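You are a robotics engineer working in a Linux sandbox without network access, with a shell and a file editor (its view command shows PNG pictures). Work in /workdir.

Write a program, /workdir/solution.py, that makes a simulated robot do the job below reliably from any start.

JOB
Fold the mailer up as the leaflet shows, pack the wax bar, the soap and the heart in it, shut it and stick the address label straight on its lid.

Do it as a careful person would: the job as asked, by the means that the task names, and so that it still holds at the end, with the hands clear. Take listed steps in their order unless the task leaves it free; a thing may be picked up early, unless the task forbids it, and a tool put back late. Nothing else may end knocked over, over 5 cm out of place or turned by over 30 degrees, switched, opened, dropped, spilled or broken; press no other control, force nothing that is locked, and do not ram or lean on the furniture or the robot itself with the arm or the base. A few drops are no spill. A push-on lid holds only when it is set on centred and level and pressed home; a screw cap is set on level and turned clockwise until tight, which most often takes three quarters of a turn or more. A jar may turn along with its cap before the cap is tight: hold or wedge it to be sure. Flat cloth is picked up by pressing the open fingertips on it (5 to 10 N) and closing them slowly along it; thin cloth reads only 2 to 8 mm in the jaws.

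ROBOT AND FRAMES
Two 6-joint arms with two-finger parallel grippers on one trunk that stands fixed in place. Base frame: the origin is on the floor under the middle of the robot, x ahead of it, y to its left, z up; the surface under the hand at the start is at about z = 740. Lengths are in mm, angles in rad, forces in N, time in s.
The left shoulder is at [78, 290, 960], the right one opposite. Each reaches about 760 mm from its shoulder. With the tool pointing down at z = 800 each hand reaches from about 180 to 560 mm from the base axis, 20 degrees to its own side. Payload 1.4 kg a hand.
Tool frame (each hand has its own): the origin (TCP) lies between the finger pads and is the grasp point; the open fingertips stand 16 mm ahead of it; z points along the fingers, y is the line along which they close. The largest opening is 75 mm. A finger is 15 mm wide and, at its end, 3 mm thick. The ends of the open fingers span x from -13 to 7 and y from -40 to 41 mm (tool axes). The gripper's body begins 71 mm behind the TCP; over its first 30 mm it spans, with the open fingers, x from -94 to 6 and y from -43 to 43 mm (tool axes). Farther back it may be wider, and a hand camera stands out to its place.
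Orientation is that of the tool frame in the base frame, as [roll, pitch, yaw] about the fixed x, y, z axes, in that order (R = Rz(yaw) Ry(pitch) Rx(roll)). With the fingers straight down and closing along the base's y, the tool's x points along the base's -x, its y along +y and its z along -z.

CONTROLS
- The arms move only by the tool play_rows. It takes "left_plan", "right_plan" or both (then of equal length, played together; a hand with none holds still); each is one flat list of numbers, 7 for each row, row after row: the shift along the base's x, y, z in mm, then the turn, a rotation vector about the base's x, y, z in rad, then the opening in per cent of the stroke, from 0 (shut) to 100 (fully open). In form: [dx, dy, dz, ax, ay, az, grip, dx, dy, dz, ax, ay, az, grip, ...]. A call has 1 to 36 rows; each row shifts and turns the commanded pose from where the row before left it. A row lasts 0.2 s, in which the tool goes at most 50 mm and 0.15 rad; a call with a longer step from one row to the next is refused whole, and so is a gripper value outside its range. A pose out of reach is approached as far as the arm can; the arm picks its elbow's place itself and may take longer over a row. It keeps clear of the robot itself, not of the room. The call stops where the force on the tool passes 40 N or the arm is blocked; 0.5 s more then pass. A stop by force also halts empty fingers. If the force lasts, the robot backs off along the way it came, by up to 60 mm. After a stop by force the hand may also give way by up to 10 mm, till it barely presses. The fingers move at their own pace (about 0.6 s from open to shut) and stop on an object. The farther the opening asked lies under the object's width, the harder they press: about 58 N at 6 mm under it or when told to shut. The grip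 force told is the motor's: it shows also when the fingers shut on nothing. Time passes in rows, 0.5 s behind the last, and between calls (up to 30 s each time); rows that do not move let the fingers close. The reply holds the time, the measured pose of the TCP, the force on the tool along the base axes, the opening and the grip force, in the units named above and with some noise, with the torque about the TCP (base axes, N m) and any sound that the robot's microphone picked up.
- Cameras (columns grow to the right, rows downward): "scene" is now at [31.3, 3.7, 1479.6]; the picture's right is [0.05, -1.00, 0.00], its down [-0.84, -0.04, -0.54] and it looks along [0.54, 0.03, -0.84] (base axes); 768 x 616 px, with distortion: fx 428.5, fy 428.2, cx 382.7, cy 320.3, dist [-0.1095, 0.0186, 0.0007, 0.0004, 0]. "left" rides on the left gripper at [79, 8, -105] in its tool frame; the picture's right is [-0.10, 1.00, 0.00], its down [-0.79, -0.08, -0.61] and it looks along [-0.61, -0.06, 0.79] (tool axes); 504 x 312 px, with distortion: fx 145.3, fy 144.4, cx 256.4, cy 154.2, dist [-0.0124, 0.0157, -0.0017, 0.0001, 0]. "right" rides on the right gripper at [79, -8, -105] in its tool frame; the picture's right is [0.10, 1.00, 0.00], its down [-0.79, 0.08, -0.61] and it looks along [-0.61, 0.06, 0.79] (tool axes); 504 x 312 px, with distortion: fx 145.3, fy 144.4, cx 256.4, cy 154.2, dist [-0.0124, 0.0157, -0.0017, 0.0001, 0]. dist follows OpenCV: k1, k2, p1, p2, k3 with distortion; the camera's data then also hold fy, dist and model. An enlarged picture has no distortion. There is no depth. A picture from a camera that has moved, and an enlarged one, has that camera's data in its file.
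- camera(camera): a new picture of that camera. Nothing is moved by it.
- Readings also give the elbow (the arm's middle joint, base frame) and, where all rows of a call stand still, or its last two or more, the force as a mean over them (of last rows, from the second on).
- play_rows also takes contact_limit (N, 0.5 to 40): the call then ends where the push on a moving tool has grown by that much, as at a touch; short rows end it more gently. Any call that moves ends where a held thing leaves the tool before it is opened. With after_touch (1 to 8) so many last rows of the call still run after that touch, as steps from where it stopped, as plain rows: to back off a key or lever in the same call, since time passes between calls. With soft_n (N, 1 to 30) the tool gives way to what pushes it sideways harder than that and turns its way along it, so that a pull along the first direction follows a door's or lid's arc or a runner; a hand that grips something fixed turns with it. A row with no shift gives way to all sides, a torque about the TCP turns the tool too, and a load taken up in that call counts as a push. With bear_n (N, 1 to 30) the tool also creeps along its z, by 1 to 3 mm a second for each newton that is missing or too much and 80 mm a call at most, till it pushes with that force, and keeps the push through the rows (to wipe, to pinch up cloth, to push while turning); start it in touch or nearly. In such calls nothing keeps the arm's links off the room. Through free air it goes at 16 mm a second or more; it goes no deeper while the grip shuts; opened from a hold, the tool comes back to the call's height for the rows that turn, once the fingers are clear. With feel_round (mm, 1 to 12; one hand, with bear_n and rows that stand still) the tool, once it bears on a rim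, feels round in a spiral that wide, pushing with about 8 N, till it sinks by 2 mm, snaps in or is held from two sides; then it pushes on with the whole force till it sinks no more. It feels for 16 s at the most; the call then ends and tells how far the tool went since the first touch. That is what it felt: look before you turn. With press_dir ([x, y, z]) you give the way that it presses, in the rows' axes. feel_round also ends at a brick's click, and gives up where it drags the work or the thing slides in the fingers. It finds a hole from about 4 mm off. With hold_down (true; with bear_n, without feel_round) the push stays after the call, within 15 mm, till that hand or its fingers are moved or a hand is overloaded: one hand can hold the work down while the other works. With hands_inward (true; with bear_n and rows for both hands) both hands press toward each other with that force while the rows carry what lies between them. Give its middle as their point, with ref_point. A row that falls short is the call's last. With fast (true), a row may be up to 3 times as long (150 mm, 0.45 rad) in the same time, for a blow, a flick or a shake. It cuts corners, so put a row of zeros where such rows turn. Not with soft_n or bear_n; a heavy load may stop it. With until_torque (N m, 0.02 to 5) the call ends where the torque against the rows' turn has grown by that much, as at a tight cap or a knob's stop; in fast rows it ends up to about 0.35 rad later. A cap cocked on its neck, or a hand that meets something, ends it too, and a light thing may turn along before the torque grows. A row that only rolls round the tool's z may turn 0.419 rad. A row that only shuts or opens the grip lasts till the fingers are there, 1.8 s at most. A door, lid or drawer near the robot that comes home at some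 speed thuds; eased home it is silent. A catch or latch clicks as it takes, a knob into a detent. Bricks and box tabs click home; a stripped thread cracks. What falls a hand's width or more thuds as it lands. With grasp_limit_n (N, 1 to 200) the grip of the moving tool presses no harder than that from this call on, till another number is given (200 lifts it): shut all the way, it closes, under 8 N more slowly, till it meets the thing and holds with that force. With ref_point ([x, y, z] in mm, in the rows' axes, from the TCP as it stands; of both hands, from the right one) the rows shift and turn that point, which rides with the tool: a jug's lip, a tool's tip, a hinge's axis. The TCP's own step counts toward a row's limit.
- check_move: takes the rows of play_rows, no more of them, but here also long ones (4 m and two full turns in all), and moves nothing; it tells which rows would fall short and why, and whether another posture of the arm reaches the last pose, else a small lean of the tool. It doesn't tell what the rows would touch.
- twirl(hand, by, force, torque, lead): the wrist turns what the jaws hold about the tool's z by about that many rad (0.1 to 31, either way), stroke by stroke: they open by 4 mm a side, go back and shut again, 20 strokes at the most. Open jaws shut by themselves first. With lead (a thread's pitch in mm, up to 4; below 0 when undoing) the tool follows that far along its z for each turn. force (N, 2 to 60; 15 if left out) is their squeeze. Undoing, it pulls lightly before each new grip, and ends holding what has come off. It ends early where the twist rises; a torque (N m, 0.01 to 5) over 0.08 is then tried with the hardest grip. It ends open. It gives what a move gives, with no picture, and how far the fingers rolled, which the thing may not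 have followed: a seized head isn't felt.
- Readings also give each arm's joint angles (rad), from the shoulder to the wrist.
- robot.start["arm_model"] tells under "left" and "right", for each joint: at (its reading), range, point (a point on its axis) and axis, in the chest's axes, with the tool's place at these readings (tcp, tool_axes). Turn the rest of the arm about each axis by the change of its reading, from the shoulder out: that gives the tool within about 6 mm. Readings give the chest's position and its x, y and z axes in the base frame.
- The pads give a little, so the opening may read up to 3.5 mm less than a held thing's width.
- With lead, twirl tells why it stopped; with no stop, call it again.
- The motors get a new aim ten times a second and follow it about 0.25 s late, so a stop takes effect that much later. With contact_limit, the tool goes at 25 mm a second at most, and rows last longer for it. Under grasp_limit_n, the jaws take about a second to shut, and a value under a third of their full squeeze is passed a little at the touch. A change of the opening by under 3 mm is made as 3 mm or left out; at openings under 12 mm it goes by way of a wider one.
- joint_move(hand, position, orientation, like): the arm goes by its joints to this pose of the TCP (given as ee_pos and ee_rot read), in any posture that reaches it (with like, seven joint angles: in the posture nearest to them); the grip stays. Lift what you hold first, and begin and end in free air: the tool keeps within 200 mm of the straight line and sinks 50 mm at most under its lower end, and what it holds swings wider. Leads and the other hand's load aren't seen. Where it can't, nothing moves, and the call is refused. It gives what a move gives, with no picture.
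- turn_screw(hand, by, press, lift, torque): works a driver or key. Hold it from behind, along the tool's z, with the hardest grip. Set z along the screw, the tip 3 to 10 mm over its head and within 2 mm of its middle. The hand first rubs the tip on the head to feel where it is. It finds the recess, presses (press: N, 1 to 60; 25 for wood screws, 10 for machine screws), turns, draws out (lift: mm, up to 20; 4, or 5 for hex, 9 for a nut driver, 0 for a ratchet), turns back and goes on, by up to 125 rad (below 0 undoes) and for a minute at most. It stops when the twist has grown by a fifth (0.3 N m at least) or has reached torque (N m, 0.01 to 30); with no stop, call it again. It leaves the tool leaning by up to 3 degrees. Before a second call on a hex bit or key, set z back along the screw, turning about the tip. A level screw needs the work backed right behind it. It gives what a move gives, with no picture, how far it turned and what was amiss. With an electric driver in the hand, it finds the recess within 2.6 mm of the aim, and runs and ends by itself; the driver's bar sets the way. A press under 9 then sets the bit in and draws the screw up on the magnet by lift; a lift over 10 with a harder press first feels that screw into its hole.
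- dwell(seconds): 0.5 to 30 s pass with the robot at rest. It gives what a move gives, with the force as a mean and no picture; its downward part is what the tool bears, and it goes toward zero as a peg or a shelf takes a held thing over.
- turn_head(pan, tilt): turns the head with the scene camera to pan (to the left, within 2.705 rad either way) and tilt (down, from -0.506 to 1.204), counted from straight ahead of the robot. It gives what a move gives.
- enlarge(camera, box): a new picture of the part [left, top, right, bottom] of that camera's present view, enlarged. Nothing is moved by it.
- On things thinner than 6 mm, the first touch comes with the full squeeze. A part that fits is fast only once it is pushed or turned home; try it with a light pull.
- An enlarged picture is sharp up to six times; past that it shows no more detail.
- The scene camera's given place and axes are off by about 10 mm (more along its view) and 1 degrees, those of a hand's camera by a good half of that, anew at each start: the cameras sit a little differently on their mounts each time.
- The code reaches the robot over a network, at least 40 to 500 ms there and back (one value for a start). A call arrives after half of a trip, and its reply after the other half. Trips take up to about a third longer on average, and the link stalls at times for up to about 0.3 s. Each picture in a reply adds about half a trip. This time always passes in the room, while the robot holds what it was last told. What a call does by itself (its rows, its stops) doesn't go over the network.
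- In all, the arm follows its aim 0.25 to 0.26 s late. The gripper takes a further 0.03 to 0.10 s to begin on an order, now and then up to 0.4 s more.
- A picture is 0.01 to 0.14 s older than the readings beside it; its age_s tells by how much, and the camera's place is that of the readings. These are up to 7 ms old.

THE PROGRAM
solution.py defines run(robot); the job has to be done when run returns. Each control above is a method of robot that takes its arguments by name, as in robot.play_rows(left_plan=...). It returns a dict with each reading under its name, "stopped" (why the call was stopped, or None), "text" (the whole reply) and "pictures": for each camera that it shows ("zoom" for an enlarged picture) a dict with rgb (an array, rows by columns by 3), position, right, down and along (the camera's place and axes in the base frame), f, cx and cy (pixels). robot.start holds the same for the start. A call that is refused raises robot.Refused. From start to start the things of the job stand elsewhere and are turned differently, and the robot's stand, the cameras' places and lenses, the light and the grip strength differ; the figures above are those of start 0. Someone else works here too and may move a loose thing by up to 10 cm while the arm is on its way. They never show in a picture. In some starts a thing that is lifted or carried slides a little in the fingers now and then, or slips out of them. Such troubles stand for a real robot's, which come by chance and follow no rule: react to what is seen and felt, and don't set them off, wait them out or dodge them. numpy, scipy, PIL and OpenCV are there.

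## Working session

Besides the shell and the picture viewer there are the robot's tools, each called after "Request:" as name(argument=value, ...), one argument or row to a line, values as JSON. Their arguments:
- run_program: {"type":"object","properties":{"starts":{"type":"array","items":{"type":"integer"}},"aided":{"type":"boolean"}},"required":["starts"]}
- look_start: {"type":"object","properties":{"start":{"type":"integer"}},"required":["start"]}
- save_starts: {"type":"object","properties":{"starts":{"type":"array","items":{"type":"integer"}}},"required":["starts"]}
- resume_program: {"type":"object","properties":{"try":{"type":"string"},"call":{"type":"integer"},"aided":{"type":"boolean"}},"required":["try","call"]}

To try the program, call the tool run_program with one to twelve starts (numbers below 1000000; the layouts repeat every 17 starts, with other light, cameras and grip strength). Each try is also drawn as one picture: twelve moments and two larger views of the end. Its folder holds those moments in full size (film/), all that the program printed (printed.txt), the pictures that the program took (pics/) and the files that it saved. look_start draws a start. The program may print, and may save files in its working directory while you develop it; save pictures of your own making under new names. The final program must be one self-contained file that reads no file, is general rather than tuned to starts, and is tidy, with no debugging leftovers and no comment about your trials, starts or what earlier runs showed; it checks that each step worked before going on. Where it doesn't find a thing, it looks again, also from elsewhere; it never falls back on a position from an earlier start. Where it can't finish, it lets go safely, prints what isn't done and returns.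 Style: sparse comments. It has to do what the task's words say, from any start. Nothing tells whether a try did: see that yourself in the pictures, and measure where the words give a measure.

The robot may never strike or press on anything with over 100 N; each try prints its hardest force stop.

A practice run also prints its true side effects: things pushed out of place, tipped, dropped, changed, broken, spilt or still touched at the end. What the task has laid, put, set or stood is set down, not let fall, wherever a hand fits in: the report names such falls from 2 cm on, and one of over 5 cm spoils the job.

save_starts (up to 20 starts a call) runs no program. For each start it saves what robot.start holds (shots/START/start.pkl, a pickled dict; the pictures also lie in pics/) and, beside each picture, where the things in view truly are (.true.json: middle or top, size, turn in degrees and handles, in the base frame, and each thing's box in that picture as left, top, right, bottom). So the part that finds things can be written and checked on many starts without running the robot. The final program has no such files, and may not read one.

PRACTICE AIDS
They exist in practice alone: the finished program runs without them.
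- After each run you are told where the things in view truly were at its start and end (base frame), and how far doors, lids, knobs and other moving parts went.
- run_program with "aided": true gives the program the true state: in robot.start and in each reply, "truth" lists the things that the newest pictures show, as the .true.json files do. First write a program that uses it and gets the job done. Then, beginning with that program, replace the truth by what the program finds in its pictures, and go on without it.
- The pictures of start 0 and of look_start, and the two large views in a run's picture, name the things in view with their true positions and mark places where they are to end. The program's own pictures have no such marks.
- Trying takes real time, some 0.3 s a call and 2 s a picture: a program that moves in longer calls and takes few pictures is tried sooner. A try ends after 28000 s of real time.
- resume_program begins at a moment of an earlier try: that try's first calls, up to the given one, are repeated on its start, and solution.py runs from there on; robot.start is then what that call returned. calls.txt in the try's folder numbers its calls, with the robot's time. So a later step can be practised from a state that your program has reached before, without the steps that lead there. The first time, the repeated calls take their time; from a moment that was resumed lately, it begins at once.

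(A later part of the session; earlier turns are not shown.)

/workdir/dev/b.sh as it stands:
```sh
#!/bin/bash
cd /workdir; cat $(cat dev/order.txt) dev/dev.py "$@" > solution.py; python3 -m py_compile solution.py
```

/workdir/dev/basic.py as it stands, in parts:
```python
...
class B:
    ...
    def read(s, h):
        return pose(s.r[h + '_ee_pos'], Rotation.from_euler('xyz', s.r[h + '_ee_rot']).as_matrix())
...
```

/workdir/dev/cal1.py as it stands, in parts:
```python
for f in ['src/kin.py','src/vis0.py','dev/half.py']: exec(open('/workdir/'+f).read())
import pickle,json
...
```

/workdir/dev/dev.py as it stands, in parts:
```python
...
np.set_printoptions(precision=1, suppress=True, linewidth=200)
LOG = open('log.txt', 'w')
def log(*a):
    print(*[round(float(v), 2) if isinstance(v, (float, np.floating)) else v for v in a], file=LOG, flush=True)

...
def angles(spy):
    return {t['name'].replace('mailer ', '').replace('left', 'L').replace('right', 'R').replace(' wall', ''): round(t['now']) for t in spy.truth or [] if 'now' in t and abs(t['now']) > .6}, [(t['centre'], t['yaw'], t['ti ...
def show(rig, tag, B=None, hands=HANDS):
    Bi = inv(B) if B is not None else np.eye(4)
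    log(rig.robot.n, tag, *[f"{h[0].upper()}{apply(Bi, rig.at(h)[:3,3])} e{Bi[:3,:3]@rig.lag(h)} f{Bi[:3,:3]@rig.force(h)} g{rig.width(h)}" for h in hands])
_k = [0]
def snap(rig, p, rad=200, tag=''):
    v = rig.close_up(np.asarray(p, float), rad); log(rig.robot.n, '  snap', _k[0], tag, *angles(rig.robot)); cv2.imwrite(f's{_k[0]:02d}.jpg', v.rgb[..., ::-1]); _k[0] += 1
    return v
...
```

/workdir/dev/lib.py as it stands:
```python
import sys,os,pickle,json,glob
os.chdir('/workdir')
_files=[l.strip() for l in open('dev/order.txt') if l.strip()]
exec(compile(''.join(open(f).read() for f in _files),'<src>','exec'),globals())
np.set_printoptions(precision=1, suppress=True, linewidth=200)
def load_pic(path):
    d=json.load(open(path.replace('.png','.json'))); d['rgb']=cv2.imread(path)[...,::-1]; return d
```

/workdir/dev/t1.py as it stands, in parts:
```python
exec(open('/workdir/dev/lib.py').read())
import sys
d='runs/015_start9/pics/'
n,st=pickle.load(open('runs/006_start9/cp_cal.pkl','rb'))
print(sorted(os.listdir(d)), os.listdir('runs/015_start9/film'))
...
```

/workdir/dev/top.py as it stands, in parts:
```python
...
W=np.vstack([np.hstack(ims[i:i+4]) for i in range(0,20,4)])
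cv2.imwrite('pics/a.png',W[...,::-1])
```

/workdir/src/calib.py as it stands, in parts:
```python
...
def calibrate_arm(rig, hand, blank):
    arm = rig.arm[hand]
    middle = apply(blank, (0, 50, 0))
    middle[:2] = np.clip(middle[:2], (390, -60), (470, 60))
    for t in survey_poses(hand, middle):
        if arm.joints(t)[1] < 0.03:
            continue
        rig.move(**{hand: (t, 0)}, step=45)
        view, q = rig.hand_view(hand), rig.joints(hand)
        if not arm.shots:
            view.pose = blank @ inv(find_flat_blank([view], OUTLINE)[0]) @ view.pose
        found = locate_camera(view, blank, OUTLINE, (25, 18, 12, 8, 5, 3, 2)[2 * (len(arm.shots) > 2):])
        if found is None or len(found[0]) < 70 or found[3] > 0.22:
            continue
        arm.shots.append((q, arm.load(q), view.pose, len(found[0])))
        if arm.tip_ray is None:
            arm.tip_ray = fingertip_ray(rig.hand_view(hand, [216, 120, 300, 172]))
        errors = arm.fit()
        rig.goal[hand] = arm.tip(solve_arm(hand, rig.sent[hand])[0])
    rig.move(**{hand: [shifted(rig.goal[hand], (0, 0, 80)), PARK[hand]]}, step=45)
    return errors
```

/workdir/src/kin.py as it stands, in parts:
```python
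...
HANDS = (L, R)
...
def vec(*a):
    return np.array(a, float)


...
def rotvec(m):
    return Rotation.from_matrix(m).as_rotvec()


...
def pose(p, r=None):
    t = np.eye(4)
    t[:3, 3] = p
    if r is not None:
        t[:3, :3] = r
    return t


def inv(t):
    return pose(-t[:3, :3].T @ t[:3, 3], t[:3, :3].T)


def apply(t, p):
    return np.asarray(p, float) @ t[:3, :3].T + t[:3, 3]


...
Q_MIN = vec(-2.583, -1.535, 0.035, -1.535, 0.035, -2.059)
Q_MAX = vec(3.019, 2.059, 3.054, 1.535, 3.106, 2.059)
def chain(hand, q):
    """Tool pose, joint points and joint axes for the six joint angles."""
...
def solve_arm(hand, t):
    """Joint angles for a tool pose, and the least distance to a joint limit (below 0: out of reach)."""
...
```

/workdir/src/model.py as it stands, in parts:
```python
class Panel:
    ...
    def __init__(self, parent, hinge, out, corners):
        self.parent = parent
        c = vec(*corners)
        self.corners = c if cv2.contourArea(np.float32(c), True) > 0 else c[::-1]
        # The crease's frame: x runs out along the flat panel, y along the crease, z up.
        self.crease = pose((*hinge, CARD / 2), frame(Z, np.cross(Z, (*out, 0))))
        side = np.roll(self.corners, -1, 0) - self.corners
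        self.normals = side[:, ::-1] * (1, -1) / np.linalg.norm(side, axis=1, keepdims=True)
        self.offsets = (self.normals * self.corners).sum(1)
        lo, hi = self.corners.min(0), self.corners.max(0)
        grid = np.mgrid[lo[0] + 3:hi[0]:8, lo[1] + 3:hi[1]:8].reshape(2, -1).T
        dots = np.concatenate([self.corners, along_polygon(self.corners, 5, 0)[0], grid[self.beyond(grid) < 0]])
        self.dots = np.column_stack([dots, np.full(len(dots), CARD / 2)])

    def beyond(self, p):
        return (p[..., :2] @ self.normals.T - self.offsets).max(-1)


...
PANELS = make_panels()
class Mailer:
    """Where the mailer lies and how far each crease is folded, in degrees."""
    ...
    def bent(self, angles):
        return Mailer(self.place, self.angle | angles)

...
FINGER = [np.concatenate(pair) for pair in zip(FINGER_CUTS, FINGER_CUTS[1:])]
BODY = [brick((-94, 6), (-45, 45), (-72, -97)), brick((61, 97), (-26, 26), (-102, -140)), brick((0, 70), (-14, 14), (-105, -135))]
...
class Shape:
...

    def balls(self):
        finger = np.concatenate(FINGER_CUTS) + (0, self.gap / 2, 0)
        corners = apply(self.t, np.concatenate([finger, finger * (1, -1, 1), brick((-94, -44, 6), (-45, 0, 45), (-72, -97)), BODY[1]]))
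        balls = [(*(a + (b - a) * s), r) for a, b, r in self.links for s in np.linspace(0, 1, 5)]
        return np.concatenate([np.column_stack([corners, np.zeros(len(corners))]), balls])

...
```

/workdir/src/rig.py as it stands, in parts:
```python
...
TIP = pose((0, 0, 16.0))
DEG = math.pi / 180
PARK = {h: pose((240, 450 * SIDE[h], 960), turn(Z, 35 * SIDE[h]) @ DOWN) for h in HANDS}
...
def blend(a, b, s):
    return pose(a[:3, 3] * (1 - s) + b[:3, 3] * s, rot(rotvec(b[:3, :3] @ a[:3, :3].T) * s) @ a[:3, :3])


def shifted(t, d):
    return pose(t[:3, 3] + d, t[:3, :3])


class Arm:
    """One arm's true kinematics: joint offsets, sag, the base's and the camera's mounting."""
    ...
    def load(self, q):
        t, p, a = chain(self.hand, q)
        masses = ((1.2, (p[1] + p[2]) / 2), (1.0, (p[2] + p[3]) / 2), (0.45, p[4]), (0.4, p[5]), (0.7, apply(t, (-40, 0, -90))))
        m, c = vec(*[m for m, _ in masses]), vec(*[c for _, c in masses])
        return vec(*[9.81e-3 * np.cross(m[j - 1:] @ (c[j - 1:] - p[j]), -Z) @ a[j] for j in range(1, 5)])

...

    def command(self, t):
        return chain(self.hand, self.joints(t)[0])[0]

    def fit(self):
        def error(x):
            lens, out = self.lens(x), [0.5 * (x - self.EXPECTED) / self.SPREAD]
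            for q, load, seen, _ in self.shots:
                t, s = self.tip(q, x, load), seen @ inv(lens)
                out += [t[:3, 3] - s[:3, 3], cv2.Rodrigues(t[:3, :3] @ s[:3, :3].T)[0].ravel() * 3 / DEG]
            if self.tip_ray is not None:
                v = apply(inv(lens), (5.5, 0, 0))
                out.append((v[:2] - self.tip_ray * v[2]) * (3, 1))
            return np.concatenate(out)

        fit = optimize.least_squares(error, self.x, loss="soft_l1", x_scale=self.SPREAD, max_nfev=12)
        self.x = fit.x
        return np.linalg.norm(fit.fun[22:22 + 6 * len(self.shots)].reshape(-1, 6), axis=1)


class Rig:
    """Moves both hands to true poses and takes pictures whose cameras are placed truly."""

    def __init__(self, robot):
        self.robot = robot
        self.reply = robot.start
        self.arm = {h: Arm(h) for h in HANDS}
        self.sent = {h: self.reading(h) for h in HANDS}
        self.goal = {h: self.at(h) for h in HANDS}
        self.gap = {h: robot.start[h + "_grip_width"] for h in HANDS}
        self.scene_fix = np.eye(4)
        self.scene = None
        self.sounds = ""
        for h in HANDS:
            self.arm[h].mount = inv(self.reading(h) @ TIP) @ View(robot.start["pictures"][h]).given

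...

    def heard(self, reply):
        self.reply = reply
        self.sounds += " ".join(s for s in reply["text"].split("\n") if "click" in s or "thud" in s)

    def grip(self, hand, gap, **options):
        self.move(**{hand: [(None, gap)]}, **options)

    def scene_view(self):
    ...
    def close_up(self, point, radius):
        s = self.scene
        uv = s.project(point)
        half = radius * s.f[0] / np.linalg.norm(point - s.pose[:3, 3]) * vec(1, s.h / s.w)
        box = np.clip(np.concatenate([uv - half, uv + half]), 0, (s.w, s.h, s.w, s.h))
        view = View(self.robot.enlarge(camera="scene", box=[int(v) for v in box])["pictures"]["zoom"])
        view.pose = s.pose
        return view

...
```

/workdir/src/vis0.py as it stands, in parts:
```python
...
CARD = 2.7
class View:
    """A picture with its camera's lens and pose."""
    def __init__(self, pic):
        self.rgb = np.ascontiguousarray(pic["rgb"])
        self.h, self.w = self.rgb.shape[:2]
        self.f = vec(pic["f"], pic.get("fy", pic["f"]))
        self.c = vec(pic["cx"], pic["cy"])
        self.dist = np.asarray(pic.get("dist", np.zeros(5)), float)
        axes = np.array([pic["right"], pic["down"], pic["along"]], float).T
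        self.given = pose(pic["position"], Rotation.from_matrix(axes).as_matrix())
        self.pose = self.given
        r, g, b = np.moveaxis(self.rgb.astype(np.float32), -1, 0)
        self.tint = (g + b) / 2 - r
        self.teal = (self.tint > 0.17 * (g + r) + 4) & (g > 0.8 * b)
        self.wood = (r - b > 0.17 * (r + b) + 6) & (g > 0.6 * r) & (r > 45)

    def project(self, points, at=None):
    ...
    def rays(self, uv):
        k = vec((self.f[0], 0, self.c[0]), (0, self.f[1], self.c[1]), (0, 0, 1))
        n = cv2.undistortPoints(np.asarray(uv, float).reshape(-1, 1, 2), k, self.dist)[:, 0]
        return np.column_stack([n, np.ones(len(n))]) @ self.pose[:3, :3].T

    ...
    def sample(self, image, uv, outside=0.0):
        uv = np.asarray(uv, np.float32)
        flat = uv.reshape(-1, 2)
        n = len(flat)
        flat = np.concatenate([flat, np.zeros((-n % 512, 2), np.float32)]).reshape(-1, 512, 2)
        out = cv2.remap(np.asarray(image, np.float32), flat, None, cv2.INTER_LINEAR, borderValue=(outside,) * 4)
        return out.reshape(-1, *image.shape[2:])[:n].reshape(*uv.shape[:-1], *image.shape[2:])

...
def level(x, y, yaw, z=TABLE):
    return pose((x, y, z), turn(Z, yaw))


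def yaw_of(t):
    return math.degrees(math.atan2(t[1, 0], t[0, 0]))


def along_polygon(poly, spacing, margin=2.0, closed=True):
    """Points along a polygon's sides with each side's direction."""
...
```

Request:
run_program(
  starts=[0,4],
  aided=true,
)

```text
start 0: the program ran to its end; ended at 71 s after 49 calls; force stops 0; side effects: none; picture: runs/018_start0/film.png
truly, at the start (base frame, mm): mailer middle [479.0, -118.0, 741.0], turned -10.0 degrees; wax bar middle [322.0, 362.0, 748.0], turned 64.0 degrees; mailer inside top [480.0, -114.0, 743.0], turned -10.0 degrees; soap middle [368.0, 249.0, 748.0], turned 149.0 degrees; heart middle [612.0, 395.0, 748.0], turned 148.0 degrees; address label middle [460.0, -385.0, 815.0], turned -90.0 degrees; mailer left lid wing middle [402.0, 79.0, 741.0], turned to 0.0 degrees (shut 90.0, open 0.0); mailer left back ear middle [376.0, -9.0, 741.0], turned to 0.0 degrees (shut 90.0, open 0.0); label feeder middle [501.0, -385.0, 777.0], turned -90.0 degrees; mailer tuck flap middle [526.0, 142.0, 741.0], turned to -0.0 degrees (shut 90.0, open 0.0); mailer lid middle [511.0, 59.0, 741.0], turned to -0.0 degrees (shut 90.0, open 0.0); mailer left inner wall middle [283.0, -83.0, 741.0], turned to 0.0 degrees (shut 90.0, open 0.0); mailer left wall top middle [317.0, -89.0, 741.0], turned to 0.0 degrees (shut 90.0, open 0.0); mailer left outer wall middle [351.0, -95.0, 741.0], turned to -0.0 degrees (shut 90.0, open 0.0); mailer back wall middle [495.0, -29.0, 741.0], turned to -0.0 degrees (shut 90.0, open 0.0); mailer left front ear middle [344.0, -184.0, 741.0], turned to -0.0 degrees (shut 90.0, open 0.0)
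truly, at the end (base frame, mm): mailer middle [479.0, -118.0, 741.0], turned -10.0 degrees; wax bar middle [322.0, 362.0, 748.0], turned 64.0 degrees; mailer inside top [480.0, -114.0, 743.0], turned -10.0 degrees; soap middle [368.0, 249.0, 748.0], turned 149.0 degrees; heart middle [612.0, 395.0, 748.0], turned 148.0 degrees; address label middle [460.0, -385.0, 815.0], turned -90.0 degrees; mailer left front ear middle [344.0, -184.0, 741.0], turned to -0.0 degrees (shut 90.0, open 0.0); mailer front wall middle [463.0, -207.0, 741.0], turned to 0.0 degrees (shut 90.0, open 0.0); mailer left outer wall middle [351.0, -95.0, 741.0], turned to -0.0 degrees (shut 90.0, open 0.0); mailer left wall top middle [317.0, -89.0, 741.0], turned to 0.0 degrees (shut 90.0, open 0.0); mailer left inner wall middle [283.0, -83.0, 741.0], turned to 0.0 degrees (shut 90.0, open 0.0); label feeder middle [501.0, -385.0, 777.0], turned -90.0 degrees; mailer tuck flap middle [526.0, 142.0, 741.0], turned to -0.0 degrees (shut 90.0, open 0.0); mailer left back ear middle [376.0, -9.0, 741.0], turned to 0.0 degrees (shut 90.0, open 0.0); mailer right front ear middle [582.0, -227.0, 741.0], turned to -0.0 degrees (shut 90.0, open 0.0); mailer back wall middle [495.0, -29.0, 741.0], turned to -0.0 degrees (shut 90.0, open 0.0)
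truly, parts that move: mailer left lid wing turns from 90 (shut) to 0 (open) degrees: 0 at the start, 0 to 0 on the way, 0 at the end; mailer left back ear turns from 90 (shut) to 0 (open) degrees: 0 at the start, 0 to 0 on the way, 0 at the end; mailer tuck flap turns from 90 (shut) to 0 (open) degrees: -0 at the start, -0 to -0 on the way, -0 at the end; mailer lid turns from 90 (shut) to 0 (open) degrees: -0 at the start, -0 to -0 on the way, -0 at the end; mailer left inner wall turns from 90 (shut) to 0 (open) degrees: 0 at the start, 0 to 0 on the way, 0 at the end; mailer left wall top turns from 90 (shut) to 0 (open) degrees: 0 at the start, 0 to 0 on the way, 0 at the end; mailer left outer wall turns from 90 (shut) to 0 (open) degrees: -0 at the start, -0 to -0 on the way, -0 at the end; mailer back wall turns from 90 (shut) to 0 (open) degrees: -0 at the start, -0 to -0 on the way, -0 at the end

start 4: the program ran to its end; ended at 76 s after 49 calls; force stops 0; side effects: none; picture: runs/018_start4/film.png
truly, at the start (base frame, mm): mailer middle [386.0, -65.0, 741.0], turned -15.0 degrees; wax bar middle [228.0, 450.0, 748.0], turned -87.0 degrees; mailer inside top [387.0, -61.0, 743.0], turned -15.0 degrees; soap middle [506.0, 306.0, 748.0], turned 0.0 degrees; heart middle [272.0, 283.0, 748.0], turned 176.0 degrees; address label middle [385.0, -379.0, 815.0], turned -63.0 degrees; mailer front wall middle [364.0, -153.0, 741.0], turned to 0.0 degrees (shut 90.0, open 0.0); mailer left lid wing middle [325.0, 137.0, 741.0], turned to 0.0 degrees (shut 90.0, open 0.0); mailer left front ear middle [247.0, -121.0, 741.0], turned to -0.0 degrees (shut 90.0, open 0.0); mailer left outer wall middle [261.0, -33.0, 741.0], turned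 to -0.0 degrees (shut 90.0, open 0.0); mailer tuck flap middle [453.0, 191.0, 741.0], turned to -0.0 degrees (shut 90.0, open 0.0); mailer left wall top middle [227.0, -24.0, 741.0], turned to 0.0 degrees (shut 90.0, open 0.0); mailer lid middle [431.0, 109.0, 741.0], turned to -0.0 degrees (shut 90.0, open 0.0); mailer back wall middle [409.0, 23.0, 741.0], turned to -0.0 degrees (shut 90.0, open 0.0); mailer left inner wall middle [194.0, -15.0, 741.0], turned to 0.0 degrees (shut 90.0, open 0.0); mailer left back ear middle [291.0, 52.0, 741.0], turned to 0.0 degrees (shut 90.0, open 0.0)
truly, at the end (base frame, mm): mailer middle [386.0, -65.0, 741.0], turned -15.0 degrees; wax bar middle [228.0, 450.0, 748.0], turned -87.0 degrees; mailer inside top [387.0, -61.0, 743.0], turned -15.0 degrees; soap middle [506.0, 306.0, 748.0], turned 0.0 degrees; heart middle [272.0, 283.0, 748.0], turned 176.0 degrees; address label middle [385.0, -379.0, 815.0], turned -63.0 degrees; mailer front wall middle [364.0, -153.0, 741.0], turned to 0.0 degrees (shut 90.0, open 0.0); label feeder middle [422.0, -361.0, 777.0], turned -63.0 degrees; mailer right front ear middle [481.0, -182.0, 741.0], turned to -0.0 degrees (shut 90.0, open 0.0); mailer left front ear middle [247.0, -121.0, 741.0], turned to -0.0 degrees (shut 90.0, open 0.0); mailer tuck flap middle [453.0, 191.0, 741.0], turned to -0.0 degrees (shut 90.0, open 0.0); mailer right outer wall middle [512.0, -98.0, 741.0], turned to -0.0 degrees (shut 90.0, open 0.0); mailer left outer wall middle [261.0, -33.0, 741.0], turned to -0.0 degrees (shut 90.0, open 0.0); mailer lid middle [431.0, 109.0, 741.0], turned to -0.0 degrees (shut 90.0, open 0.0); mailer right wall top middle [546.0, -106.0, 741.0], turned to 0.0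 degrees (shut 90.0, open 0.0); mailer left lid wing middle [325.0, 137.0, 741.0], turned to 0.0 degrees (shut 90.0, open 0.0)
truly, parts that move: mailer front wall turns from 90 (shut) to 0 (open) degrees: 0 at the start, 0 to 0 on the way, 0 at the end; mailer left lid wing turns from 90 (shut) to 0 (open) degrees: 0 at the start, 0 to 0 on the way, 0 at the end; mailer left front ear turns from 90 (shut) to 0 (open) degrees: -0 at the start, -0 to -0 on the way, -0 at the end; mailer left outer wall turns from 90 (shut) to 0 (open) degrees: -0 at the start, -0 to -0 on the way, -0 at the end; mailer tuck flap turns from 90 (shut) to 0 (open) degrees: -0 at the start, -0 to -0 on the way, -0 at the end; mailer left wall top turns from 90 (shut) to 0 (open) degrees: 0 at the start, 0 to 0 on the way, 0 at the end; mailer lid turns from 90 (shut) to 0 (open) degrees: -0 at the start, -0 to -0 on the way, -0 at the end; mailer back wall turns from 90 (shut) to 0 (open) degrees: -0 at the start, -0 to -0 on the way, -0 at the end
```

```bash
cd /workdir && cat runs/018*/log.txt | cut -c1-200 && cat > dev/t2.py <<'E'
exec(open('/workdir/dev/lib.py').read())
import matplotlib; matplotlib.use('Agg'); import matplotlib.pyplot as plt
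fig,ax=plt.subplots(2,6,figsize=(16,6))
for k,f in enumerate(sorted(glob.glob('runs/018*/D.pkl'))):
    D=pickle.load(open(f,'rb'))
    for h,c in ((L,'r'),(R,'b')):
        d=np.degrees(np.array([x[1:6] for x in D if x[0]==h]))
        for j in range(6):
            ax[k,j].plot(np.clip(d[:,1,j]-d[:,2,j],-5,5),d[:,3,j]-d[:,1,j],c+'.'); ax[k,j].plot(np.clip(d[::5,1,j]-d[::5,2,j],-5,5),d[::5,4,j]-d[::5,1,j],c+'x'); ax[k,j].grid(True)
plt.tight_layout(); plt.savefig('pics/a.png',dpi=90)
E
python3 dev/t2.py
```

```text
Traceback (most recent call last):
  File "/workdir/dev/t2.py", line 2, in <module>
    import matplotlib; matplotlib.use('Agg'); import matplotlib.pyplot as plt
    ^^^^^^^^^^^^^^^^^
ModuleNotFoundError: No module named 'matplotlib'
```

View /workdir/pics/a.png

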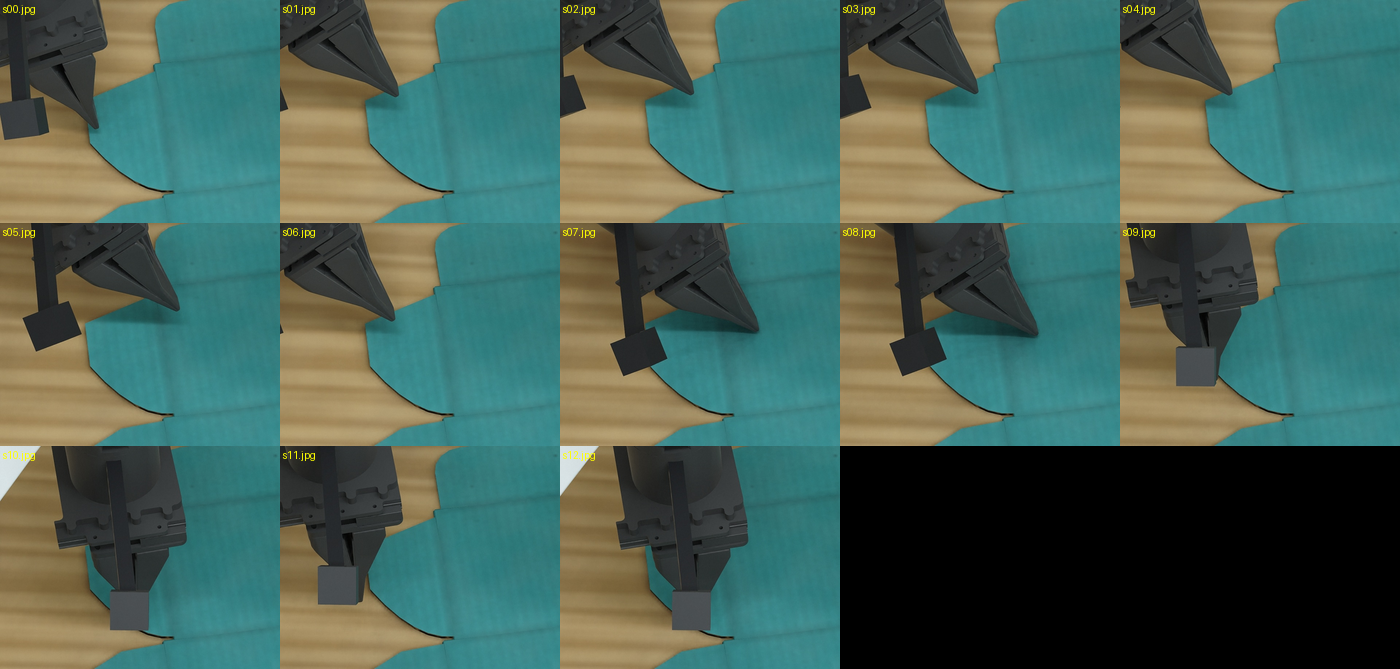

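```bash
cd /workdir && cat > dev/t2.py <<'E'
exec(open('/workdir/dev/lib.py').read())
np.set_printoptions(precision=2)
for k,f in enumerate(sorted(glob.glob('runs/018*/D.pkl'))):
    D=pickle.load(open(f,'rb'))
    for h in HANDS:
        d=np.degrees(np.array([x[1:6] for x in D if x[0]==h]))
        want=d[:,1]-d[:,2]; err=d[:,3]-d[:,1]
        print(f[5:15],h,'dwell change',np.abs(d[::5,4]-d[::5,3]).mean(0))
        for lo,hi in ((-99,-3),(-3,-1.2),(1.2,3),(3,99)):
            print('  ',lo,hi,' '.join('%5.2f±%.2f'%(err[m,j].mean(),err[m,j].std()) if (m:=(want[:,j]>lo)&(want[:,j]<hi)).any() else '    -     ' for j in range(6)))
E
python3 dev/t2.py
```

```text
018_start0 left dwell change [0.05 0.07 0.09 0.09 0.04 0.06]
   -99 -3  0.11±0.14  0.34±0.20  0.22±0.29  0.30±0.13  0.11±0.21  0.24±0.21
   -3 -1.2  0.19±0.00  0.35±0.05  0.27±0.17  0.34±0.20  0.13±0.15  0.33±0.08
   1.2 3 -0.15±0.15 -0.12±0.19 -0.40±0.15 -0.27±0.23 -0.26±0.11 -0.16±0.17
   3 99 -0.21±0.15 -0.29±0.20 -0.32±0.20  0.00±0.17 -0.28±0.20 -0.11±0.15
018_start0 right dwell change [0.05 0.07 0.07 0.08 0.05 0.05]
   -99 -3  0.35±0.16  0.35±0.29  0.31±0.16  0.17±0.19  0.28±0.17  0.29±0.16
   -3 -1.2  0.28±0.04  0.28±0.16  0.36±0.01  0.10±0.07  0.28±0.20  0.13±0.12
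   1.2 3 -0.15±0.12 -0.20±0.16 -0.17±0.23 -0.27±0.11 -0.18±0.06 -0.28±0.10
   3 99 -0.16±0.11 -0.35±0.12 -0.24±0.26 -0.24±0.22 -0.16±0.20 -0.19±0.08
018_start4 left dwell change [0.06 0.02 0.08 0.07 0.04 0.04]
   -99 -3  0.17±0.05  0.35±0.17  0.23±0.14  0.48±0.23  0.18±0.25  0.26±0.16
   -3 -1.2  0.23±0.00  0.38±0.17  0.11±0.16  0.42±0.16  0.19±0.23  0.29±0.19
   1.2 3 -0.23±0.01 -0.21±0.03 -0.47±0.13 -0.02±0.13 -0.17±0.19 -0.17±0.26
   3 99 -0.27±0.08 -0.31±0.13 -0.45±0.24 -0.01±0.25 -0.21±0.11 -0.18±0.15
018_start4 right dwell change [0.05 0.04 0.06 0.05 0.09 0.08]
   -99 -3  0.23±0.21  0.38±0.16  0.26±0.21  0.26±0.15  0.30±0.16  0.15±0.18
   -3 -1.2  0.21±0.21  0.31±0.31  0.21±0.22  0.45±0.14  0.29±0.10  0.02±0.16
   1.2 3 -0.05±0.09 -0.24±0.07 -0.36±0.21 -0.09±0.09 -0.10±0.09 -0.42±0.06
   3 99 -0.10±0.22 -0.30±0.11 -0.23±0.20 -0.11±0.17 -0.16±0.12 -0.05±0.23
```

View /workdir/runs/015_start9/pics/070_zoom.png

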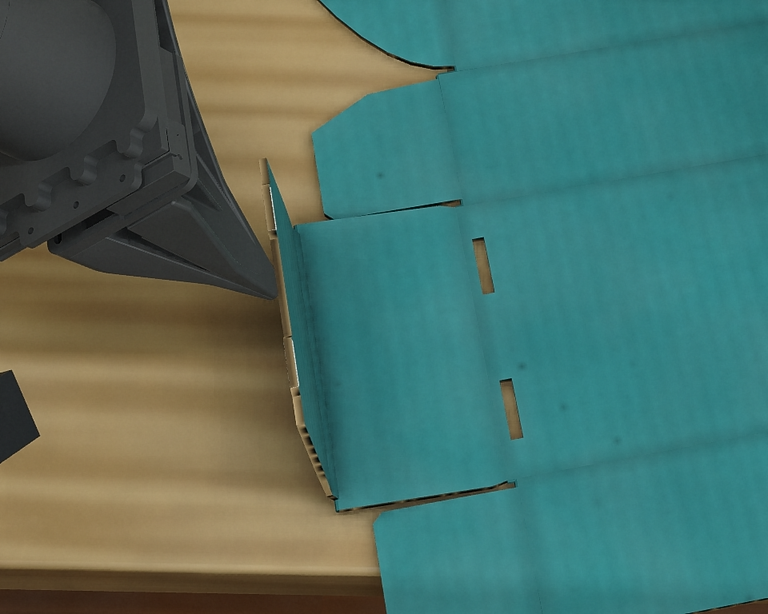

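```bash
cd /workdir && python3 - <<'E'
s=open('src/rig.py').read()
a=s.index('    def command(self, t):'); b=s.index('    def fit(self):')
s=s[:a]+'''    def lever(self, q):
        """Joint torques in N m for each newton that the fingertips exert."""
        t, p, a = chain(self.hand, q)
        return np.cross(a, (t @ TIP)[:3, 3] - p) / 1000

'''+s[b:]
a=s.index('class Rig:'); b=s.index('    def heard(self')
s=s[:a]+'''class Way:
    """A point on a hand's path: the fingertips' pose, the gap of the jaws and the force to exert."""

    def __init__(self, t=None, gap=None, force=(0, 0, 0)):
        self.t, self.gap, self.force = t, gap, np.asarray(force, float)

    def after(self, last):
        return Way(last.t if self.t is None else self.t, last.gap if self.gap is None else self.gap, self.force)


class Rig:
    """Moves both hands to true poses and takes pictures whose cameras are placed truly."""

    GAIN = vec(80, 80, 80, 10, 10, 10)
    STICTION = vec(0.2, 0.3, 0.3, 0.22, 0.2, 0.2) * DEG

    def __init__(self, robot):
        self.robot = robot
        self.reply = robot.start
        self.arm = {h: Arm(h) for h in HANDS}
        self.way, self.sent, self.aim, self.lead = {}, {}, {}, {}
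        self.scene_fix = np.eye(4)
        self.scene = None
        self.sounds = ""
        for h in HANDS:
            self.rest(h, self.width(h))
            self.arm[h].mount = inv(self.reading(h) @ TIP) @ View(robot.start["pictures"][h]).given

    def rest(self, hand, gap):
        self.way[hand], self.sent[hand] = Way(self.at(hand), gap), self.reading(hand)
        self.aim[hand], self.lead[hand] = self.joints(hand), np.zeros(6)

    def reading(self, hand):
        return pose(self.reply[hand + "_ee_pos"], Rotation.from_euler("xyz", self.reply[hand + "_ee_rot"]).as_matrix())

    def joints(self, hand):
        return solve_arm(hand, self.reading(hand))[0]

    def at(self, hand):
        return self.arm[hand].tip(self.joints(hand))

    def tip(self, hand):
        return self.at(hand)[:3, 3]

    def width(self, hand):
        return self.reply[hand + "_grip_width"]

    def force(self, hand):
        """What the fingertips exert, from how far the joints trail their aim."""
        q = self.joints(hand)
        return np.linalg.lstsq(self.arm[hand].lever(q) / self.GAIN[:, None], self.aim[hand] - q, rcond=None)[0]

    def legs(self, paths):
        paths = {h: p if isinstance(p, list) else [p] for h, p in paths.items() if p is not None}
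        here = {h: self.way[h] for h in paths}
        for i in range(max(map(len, paths.values()))):
            ways = {h: p[min(i, len(p) - 1)] for h, p in paths.items()}
            there = {h: (w if isinstance(w, Way) else Way(w)).after(here[h]) for h, w in ways.items()}
            yield here, there
            here = there

    def move(self, paths, step=30.0, **options):
        """Goes straight from point to point of each hand's path, by step mm a row. Tells whether it got to the end."""
        rows = []
        for here, there in self.legs(paths):
            n = max(max(np.linalg.norm(b.t[:3, 3] - here[h].t[:3, 3]) / step, np.linalg.norm(b.force - here[h].force) / 3,
                        np.linalg.norm(rotvec(b.t[:3, :3] @ here[h].t[:3, :3].T)) / min(0.13, 0.03 + 0.007 * step))
                    for h, b in there.items())
            n = max(1, math.ceil(n - 1e-6))
            for s in np.arange(1, n + 1) / n:
                rows.append({h: Way(blend(here[h].t, b.t, s), here[h].gap * (1 - s) + b.gap * s, here[h].force * (1 - s) + b.force * s)
                             for h, b in there.items()})
        return self.play(rows, **options)

    def travel(self, paths):
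        """Goes through free air from point to point by the joints, so that every pose on the way can be reached."""
        rows = []
        for here, there in self.legs(paths):
            ends = {h: [np.clip(self.arm[h].joints(w[h].t)[0], Q_MIN + 0.02, Q_MAX - 0.02) for w in (here, there)] for h in here}
            n = math.ceil(max(np.abs((b - a) / (0.09, 0.1, 0.1, 0.12, 0.12, 0.13)).max() for a, b in ends.values()) + 1e-6)
            for s in np.arange(1, n + 1) / n:
                rows.append({h: Way(self.arm[h].tip(a + (b - a) * s), there[h].gap) for h, (a, b) in ends.items()})
        return self.play(rows)

    def play(self, rows, **options):
        hands, steps = list(rows[0]), []
        sent, aim, lead = dict(self.sent), dict(self.aim), dict(self.lead)
        for row in rows:
            last, d = dict(sent), {}
            for h, way in row.items():
                q = self.arm[h].joints(way.t)[0]
                q = q + self.arm[h].lever(q) @ way.force / self.GAIN
                aim[h], lead[h] = q, np.clip(lead[h] + 2 * (q - aim[h]), -self.STICTION, self.STICTION)
                sent[h] = chain(h, q + lead[h])[0]
                d[h] = np.concatenate([sent[h][:3, 3] - last[h][:3, 3], rotvec(sent[h][:3, :3] @ last[h][:3, :3].T)])
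            n = math.ceil(max(max(np.linalg.norm(v[:3]) / 49, np.linalg.norm(v[3:]) / 0.147, 1e-3) for v in d.values()))
            steps += [{h: (d[h] / n, row[h], blend(last[h], sent[h], (k + 1) / n), aim[h], lead[h]) for h in hands} for k in range(n)]
        for i in range(0, len(steps), 36):
            part = steps[i:i + 36]
            plans = {h + "_plan": [float(v) for s in part for v in (*s[h][0], np.clip(s[h][1].gap / 0.75, 0, 100))] for h in hands}
            self.heard(self.robot.play_rows(**plans, **options))
            for h in hands:
                _, self.way[h], self.sent[h], self.aim[h], self.lead[h] = part[-1][h]
            if self.reply["stopped"] or "out of reach" in self.reply["text"]:
                for h in hands:
                    self.rest(h, self.way[h].gap)
                return False
        return True

    def settle(self, hand, target, within=1.0, axes=np.eye(3), tries=3):
        """Shifts the aim until the fingertips are at the target along the given axes."""
        for _ in range(tries):
            miss = (target - self.tip(hand)) @ axes.T @ axes
            if np.linalg.norm(miss) < within:
                break
            way = self.way[hand]
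            self.move({hand: Way(shifted(way.t, 0.8 * miss), force=way.force)})

'''+s[b:]
s=s.replace('''    def grip(self, hand, gap, **options):
        self.move(**{hand: [(None, gap)]}, **options)
''','''    def grip(self, hand, gap, **options):
        self.move({hand: Way(gap=gap, force=self.way[hand].force)}, **options)
''')
s=s.replace('''        view.pose = s.pose
        return view''','''        view.pose = s.pose
        return view''')
open('src/rig.py','w').write(s)
s=open('src/calib.py').read()
s=s.replace("rig.move(**{hand: (t, 0)}, step=45)","rig.travel({hand: Way(t, 0)})")
s=s.replace("        rig.goal[hand] = arm.tip(solve_arm(hand, rig.sent[hand])[0])\n","        rig.way[hand] = Way(arm.tip(rig.aim[hand]), 0)\n")
s=s.replace("rig.move(**{hand: [shifted(rig.goal[hand], (0, 0, 80)), PARK[hand]]}, step=45)","rig.travel({hand: [shifted(rig.way[hand].t, (0, 0, 80)), PARK[hand]]})")
open('src/calib.py','w').write(s)
s=open('src/vis0.py').read()
s=s.replace("        self.teal = (self","        self.hue = self.tint / (r + g + b + 30)\n        self.teal = (self")
open('src/vis0.py','w').write(s)
s=open('src/model.py').read()
s=s.replace('''        self.dots = np.column_stack([dots, np.full(len(dots), CARD / 2)])
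''','''        self.dots = np.column_stack([dots, np.full(len(dots), CARD / 2)])
        self.rim, along = along_polygon(self.corners, 4.0, 1.5)
        self.rim_along = np.column_stack([along, np.zeros(len(along))])
        self.face = grid[self.beyond(grid) < -4][::3]
''')
open('src/model.py','w').write(s)
s=open('dev/dev.py').read()
a=s.index('def show('); b=s.index('_k = [0]')
s=s[:a]+'''def show(rig, tag, B=None, hands=HANDS):
    Bi = inv(B) if B is not None else np.eye(4)
    log(rig.robot.n, tag, *[f"{h[0].upper()}{apply(Bi, rig.tip(h))} e{Bi[:3,:3]@(rig.tip(h)-rig.way[h].t[:3,3])} f{Bi[:3,:3]@rig.force(h)} g{rig.width(h)}" for h in hands])
def brief(m):
    return f"[{m.place[0,3]:.1f} {m.place[1,3]:.1f} {yaw_of(m.place):.1f}] "+' '.join(f"{k.replace('left ','L').replace('right ','R').replace(' ear','E')}={v:.1f}" for k,v in m.angle.items() if abs(v)>0.05)
'''+s[b:]
open('dev/dev.py','w').write(s)
E
cat > src/track.py <<'E'


SIDES = max(len(p.corners) for p in PANELS.values())
NORMALS = vec(*[np.resize(p.normals, (SIDES, 2)) for p in PANELS.values()])
OFFSETS = vec(*[np.resize(p.offsets, SIDES) for p in PANELS.values()])


def family(name):
    return [name] + [n for child, p in PANELS.items() if p.parent == name for n in family(child)]


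def face_seen(poses, eye, rays):
    """For each ray, the number of the panel whose coloured face it meets first; -1 for a cut edge or none."""
    back = vec(*[inv(poses[n]) for n in PANELS])
    o, d = back[:, :3, :3] @ eye + back[:, :3, 3], rays @ back[:, :3, :3].transpose(0, 2, 1)
    depths = []
    for z in (CARD * (o[:, 2] > CARD / 2), CARD * (o[:, 2] <= CARD / 2)):
        s = (z - o[:, 2])[:, None] / (d[..., 2] + 1e-12)
        p = o[:, None, :2] + s[..., None] * d[..., :2]
        inside = ((p @ NORMALS.transpose(0, 2, 1)) < OFFSETS[:, None] + 0.01).all(-1) & (s > 0)
        depths.append(np.where(inside, s, np.inf))
    depths = np.concatenate(depths + [np.full((1, len(rays)), 1e9)])
    first = depths.argmin(0)
    return np.where(first < len(PANELS), first, -1)


class Edges:
    """The places in a view where the given panels' colour should end, as the model has it."""

    def __init__(self, view, mailer, names, hidden):
        poses, eye, order = mailer.poses(), view.pose[:3, 3], list(PANELS)
        local, owner, uv, normal, faces, face_owner = [], [], [], [], [], []
        for n in names:
            p, t = PANELS[n], poses[n]
            z = CARD * (apply(inv(t), eye)[2] > CARD / 2)
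            rim = np.column_stack([p.rim, np.full(len(p.rim), z)])
            a, b = view.project(apply(t, [rim, rim + p.rim_along]))
            local.append(rim)
            uv.append(a)
            normal.append((b - a)[:, ::-1] * ((-1, 1) if z else (1, -1)))
            faces.append(apply(t, np.column_stack([p.face, np.full(len(p.face), z)])))
            owner += [order.index(n)] * len(rim)
            face_owner += [order.index(n)] * len(p.face)
        local, owner, uv, normal = np.concatenate(local), np.array(owner), np.concatenate(uv), np.concatenate(normal)
        normal /= np.linalg.norm(normal, axis=1, keepdims=True) + 1e-9
        faces = view.project(np.concatenate(faces))
        probes = np.concatenate([uv - 2 * normal, uv + 2 * normal, faces])
        seen = face_seen(poses, eye, view.rays(probes))
        free = view.inside(probes, 4) & (view.sample(hidden, probes) < 0.5)
        n = len(uv)
        ok = (seen[:n] == owner) & (seen[n:2 * n] < 0) & free[:n] & free[n:2 * n]
        self.view, self.local, self.owner, self.uv, self.normal = view, local[ok], owner[ok], uv[ok], normal[ok]
        self.faces = faces[(seen[2 * n:] == face_owner) & free[2 * n:]]

    def tealness(self, uv):
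        return np.clip((self.view.sample(self.view.hue, uv) - 0.03) / 0.09, 0, 1) if len(uv) else np.zeros(0)

    def evidence(self):
        return np.max([self.tealness(self.uv + (k - 2) * self.normal) * (1 - self.tealness(self.uv + (k + 2) * self.normal))
                       for k in (-2, 0, 2)], 0)

    def score(self):
        return (self.evidence() - 0.35).sum() - (1 - self.tealness(self.faces)).sum()

    def snap(self, reach):
        """Moves each place to the nearest end of the colour; tells which were found."""
        if not len(self.uv):
            return np.zeros(0, bool)
        s = np.arange(-reach - 3, reach + 3.01, 0.5)
        line = self.uv[:, None] + s[None, :, None] * self.normal[:, None]
        tint, teal = ndimage.gaussian_filter1d(self.view.sample(self.view.tint, line), 1.2, axis=1), self.tealness(line)
        drop = (tint[:, 5:-7] - tint[:, 7:-5]) * teal[:, 2:-10] * (1 - teal[:, 10:-2])
        k = (drop * (1 - 0.5 * np.abs(s[6:-6]) / reach)).argmax(1)
        i = np.arange(len(k))
        self.uv = self.uv + s[k + 6, None] * self.normal
        return (teal[i, k + 2] > 0.6) & (teal[i, k + 10] < 0.5) & (drop[i, k] > 2)

    def miss(self, poses):
        t = vec(*[poses[n] for n in PANELS])[self.owner]
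        points = (t[:, :3, :3] @ self.local[..., None])[..., 0] + t[:, :3, 3]
        return ((self.view.project(points) - self.uv) * self.normal).sum(1)


def arm_mask(view, shapes):
    mask = np.zeros((view.h, view.w), np.uint8)
    for shape in shapes:
        for part, radius in shape.parts():
            depth = apply(inv(view.pose), part)[:, 2].min()
            if depth > 20:
                outline = cv2.convexHull(np.int32(np.clip(view.project(part), -20000, 20000)))
                cv2.fillConvexPoly(mask, outline, 1)
                cv2.polylines(mask, [outline], True, 1, int(min(2 * (radius + 3) * view.f[0] / depth, 900)) + 1)
    return mask.astype(np.float32)


def scan_crease(view, hidden, mailer, names, angles, step=2.0):
    """The best fitting angle, the same for each of the named creases."""
    def score(a):
        return Edges(view, mailer.bent(dict.fromkeys(names, a)), family(names[0]), hidden).score()

    best = max(np.arange(angles[0], angles[1] + step, step), key=score)
    return mailer.bent(dict.fromkeys(names, float(best)))


def fit_mailer(views, mailer, free, reaches=(8, 5, 3, 2), stay=1.0):
    """Fits the mailer's place and the named creases to the views; gives it with the share of its edges that fit."""
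    start, x = mailer, np.zeros(3 + len(free))

    def model(x):
        return Mailer(start.place @ level(*x[:3], 0), start.angle | {n: start.angle[n] + a for n, a in zip(free, x[3:])})

    for reach in reaches:
        edges = [Edges(v, model(x), PANELS, hidden) for v, hidden in views]
        found = np.concatenate([e.snap(reach) for e in edges])

        def error(x):
            poses = model(x).poses()
            return np.concatenate([e.miss(poses) for e in edges]) * found

        r = error(x)
        jac = np.column_stack([(error(x + 0.05 * d) - r) / 0.05 for d in np.eye(len(x))])
        prior, dx = np.diag(np.concatenate([np.full(3, 0.02 * stay), np.full(len(free), 0.05)])), 0 * x
        for _ in range(8):
            w = 1 / (1 + ((r + jac @ dx) / (0.3 * reach)) ** 2)
            dx = -np.linalg.solve(jac.T @ (jac * w[:, None]) + prior, jac.T @ (r * w) + prior @ x)
        x = x + dx
    good = found & (np.abs(r + jac @ dx) < 1.5)
    owner = np.concatenate([e.owner for e in edges])
    return model(x), {n: (good[owner == i].sum(), (owner == i).sum()) for i, n in enumerate(PANELS)}
E
python3 - <<'E'
s=open('/workdir/src/model.py').read()
s=s.replace('''    def balls(self):''','''    def parts(self):
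        fingers = [(p + (0, self.gap / 2, 0)) * (1, s, 1) for p in FINGER for s in (1, -1)]
        return [(apply(self.t, p), 0) for p in fingers + BODY] + [(vec(a, b), r) for a, b, r in self.links]

    def balls(self):''')
open('/workdir/src/model.py','w').write(s)
E
printf 'src/kin.py\nsrc/vis0.py\nsrc/blank.py\nsrc/rig.py\nsrc/model.py\nsrc/track.py\nsrc/calib.py\n' > dev/order.txt
cat >> dev/dev.py <<'E'
def overlay(view, m, hidden=None):
    im = view.rgb.copy()
    e = Edges(view, m, PANELS, np.zeros((view.h, view.w), np.float32) if hidden is None else hidden)
    if hidden is not None: im[hidden > .5] //= 2
    for p, ev in zip(e.uv, e.evidence()): cv2.circle(im, tuple(np.int32(p * 8)), 12, (255, 255, 0) if ev > .5 else (255, 0, 255), -1, cv2.LINE_AA, 3)
    return im
E
cat > dev/t3.py <<'E'
exec(open('/workdir/dev/lib.py').read()); exec(open('dev/dev.py').read().replace("open('log.txt', 'w')","sys.stdout"))
n,st=pickle.load(open('runs/006_start9/cp_cal.pkl','rb')); fix=st[0][2]['scene_fix']; B=st[1]
for k,f in enumerate(('070','081')):
    v=View(load_pic(f'runs/015_start9/pics/{f}_zoom.png')); v.pose=v.given@fix; hid=np.zeros((v.h,v.w),np.float32)
    t=time.time(); m,q=fit_mailer([(v,hid)],Mailer(B),[]); print(brief(m),time.time()-t)
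    m=scan_crease(v,hid,m,['left top'],(0,120)); print(brief(m),time.time()-t)
    m,q=fit_mailer([(v,hid)],m,['left outer','left top','left inner']); print(brief(m),time.time()-t,{n:tuple(map(int,x)) for n,x in q.items() if x[1]})
    cv2.imwrite(f'pics/o{k}.png',overlay(v,m)[...,::-1])
E
python3 dev/t3.py; python3 dev/mont.py a 2 700 pics/o[01].png
```

```text
[403.9 -48.0 -77.8]  0.0615231990814209
[403.9 -48.0 -77.8] Ltop=86.0 0.18068265914916992
[403.7 -48.0 -77.8] Louter=2.8 Ltop=78.1 Linner=5.7 0.2506434917449951 {'front': (4, 5), 'back': (1, 3), 'left front ear': (20, 20), 'left back ear': (21, 33), 'left wing': (10, 10), 'left outer': (19, 31), 'left inner': (50, 51)}
[403.3 -47.9 -77.8]  0.06052112579345703
[403.3 -47.9 -77.8] Ltop=42.0 0.17356443405151367
[403.3 -47.8 -77.8] Louter=-0.2 Ltop=41.0 Linner=1.7 0.2390913963317871 {'front': (4, 5), 'back': (1, 3), 'left front ear': (20, 20), 'left back ear': (22, 33), 'left wing': (10, 10), 'left outer': (31, 32), 'left top': (2, 2), 'left inner': (49, 53)}
```

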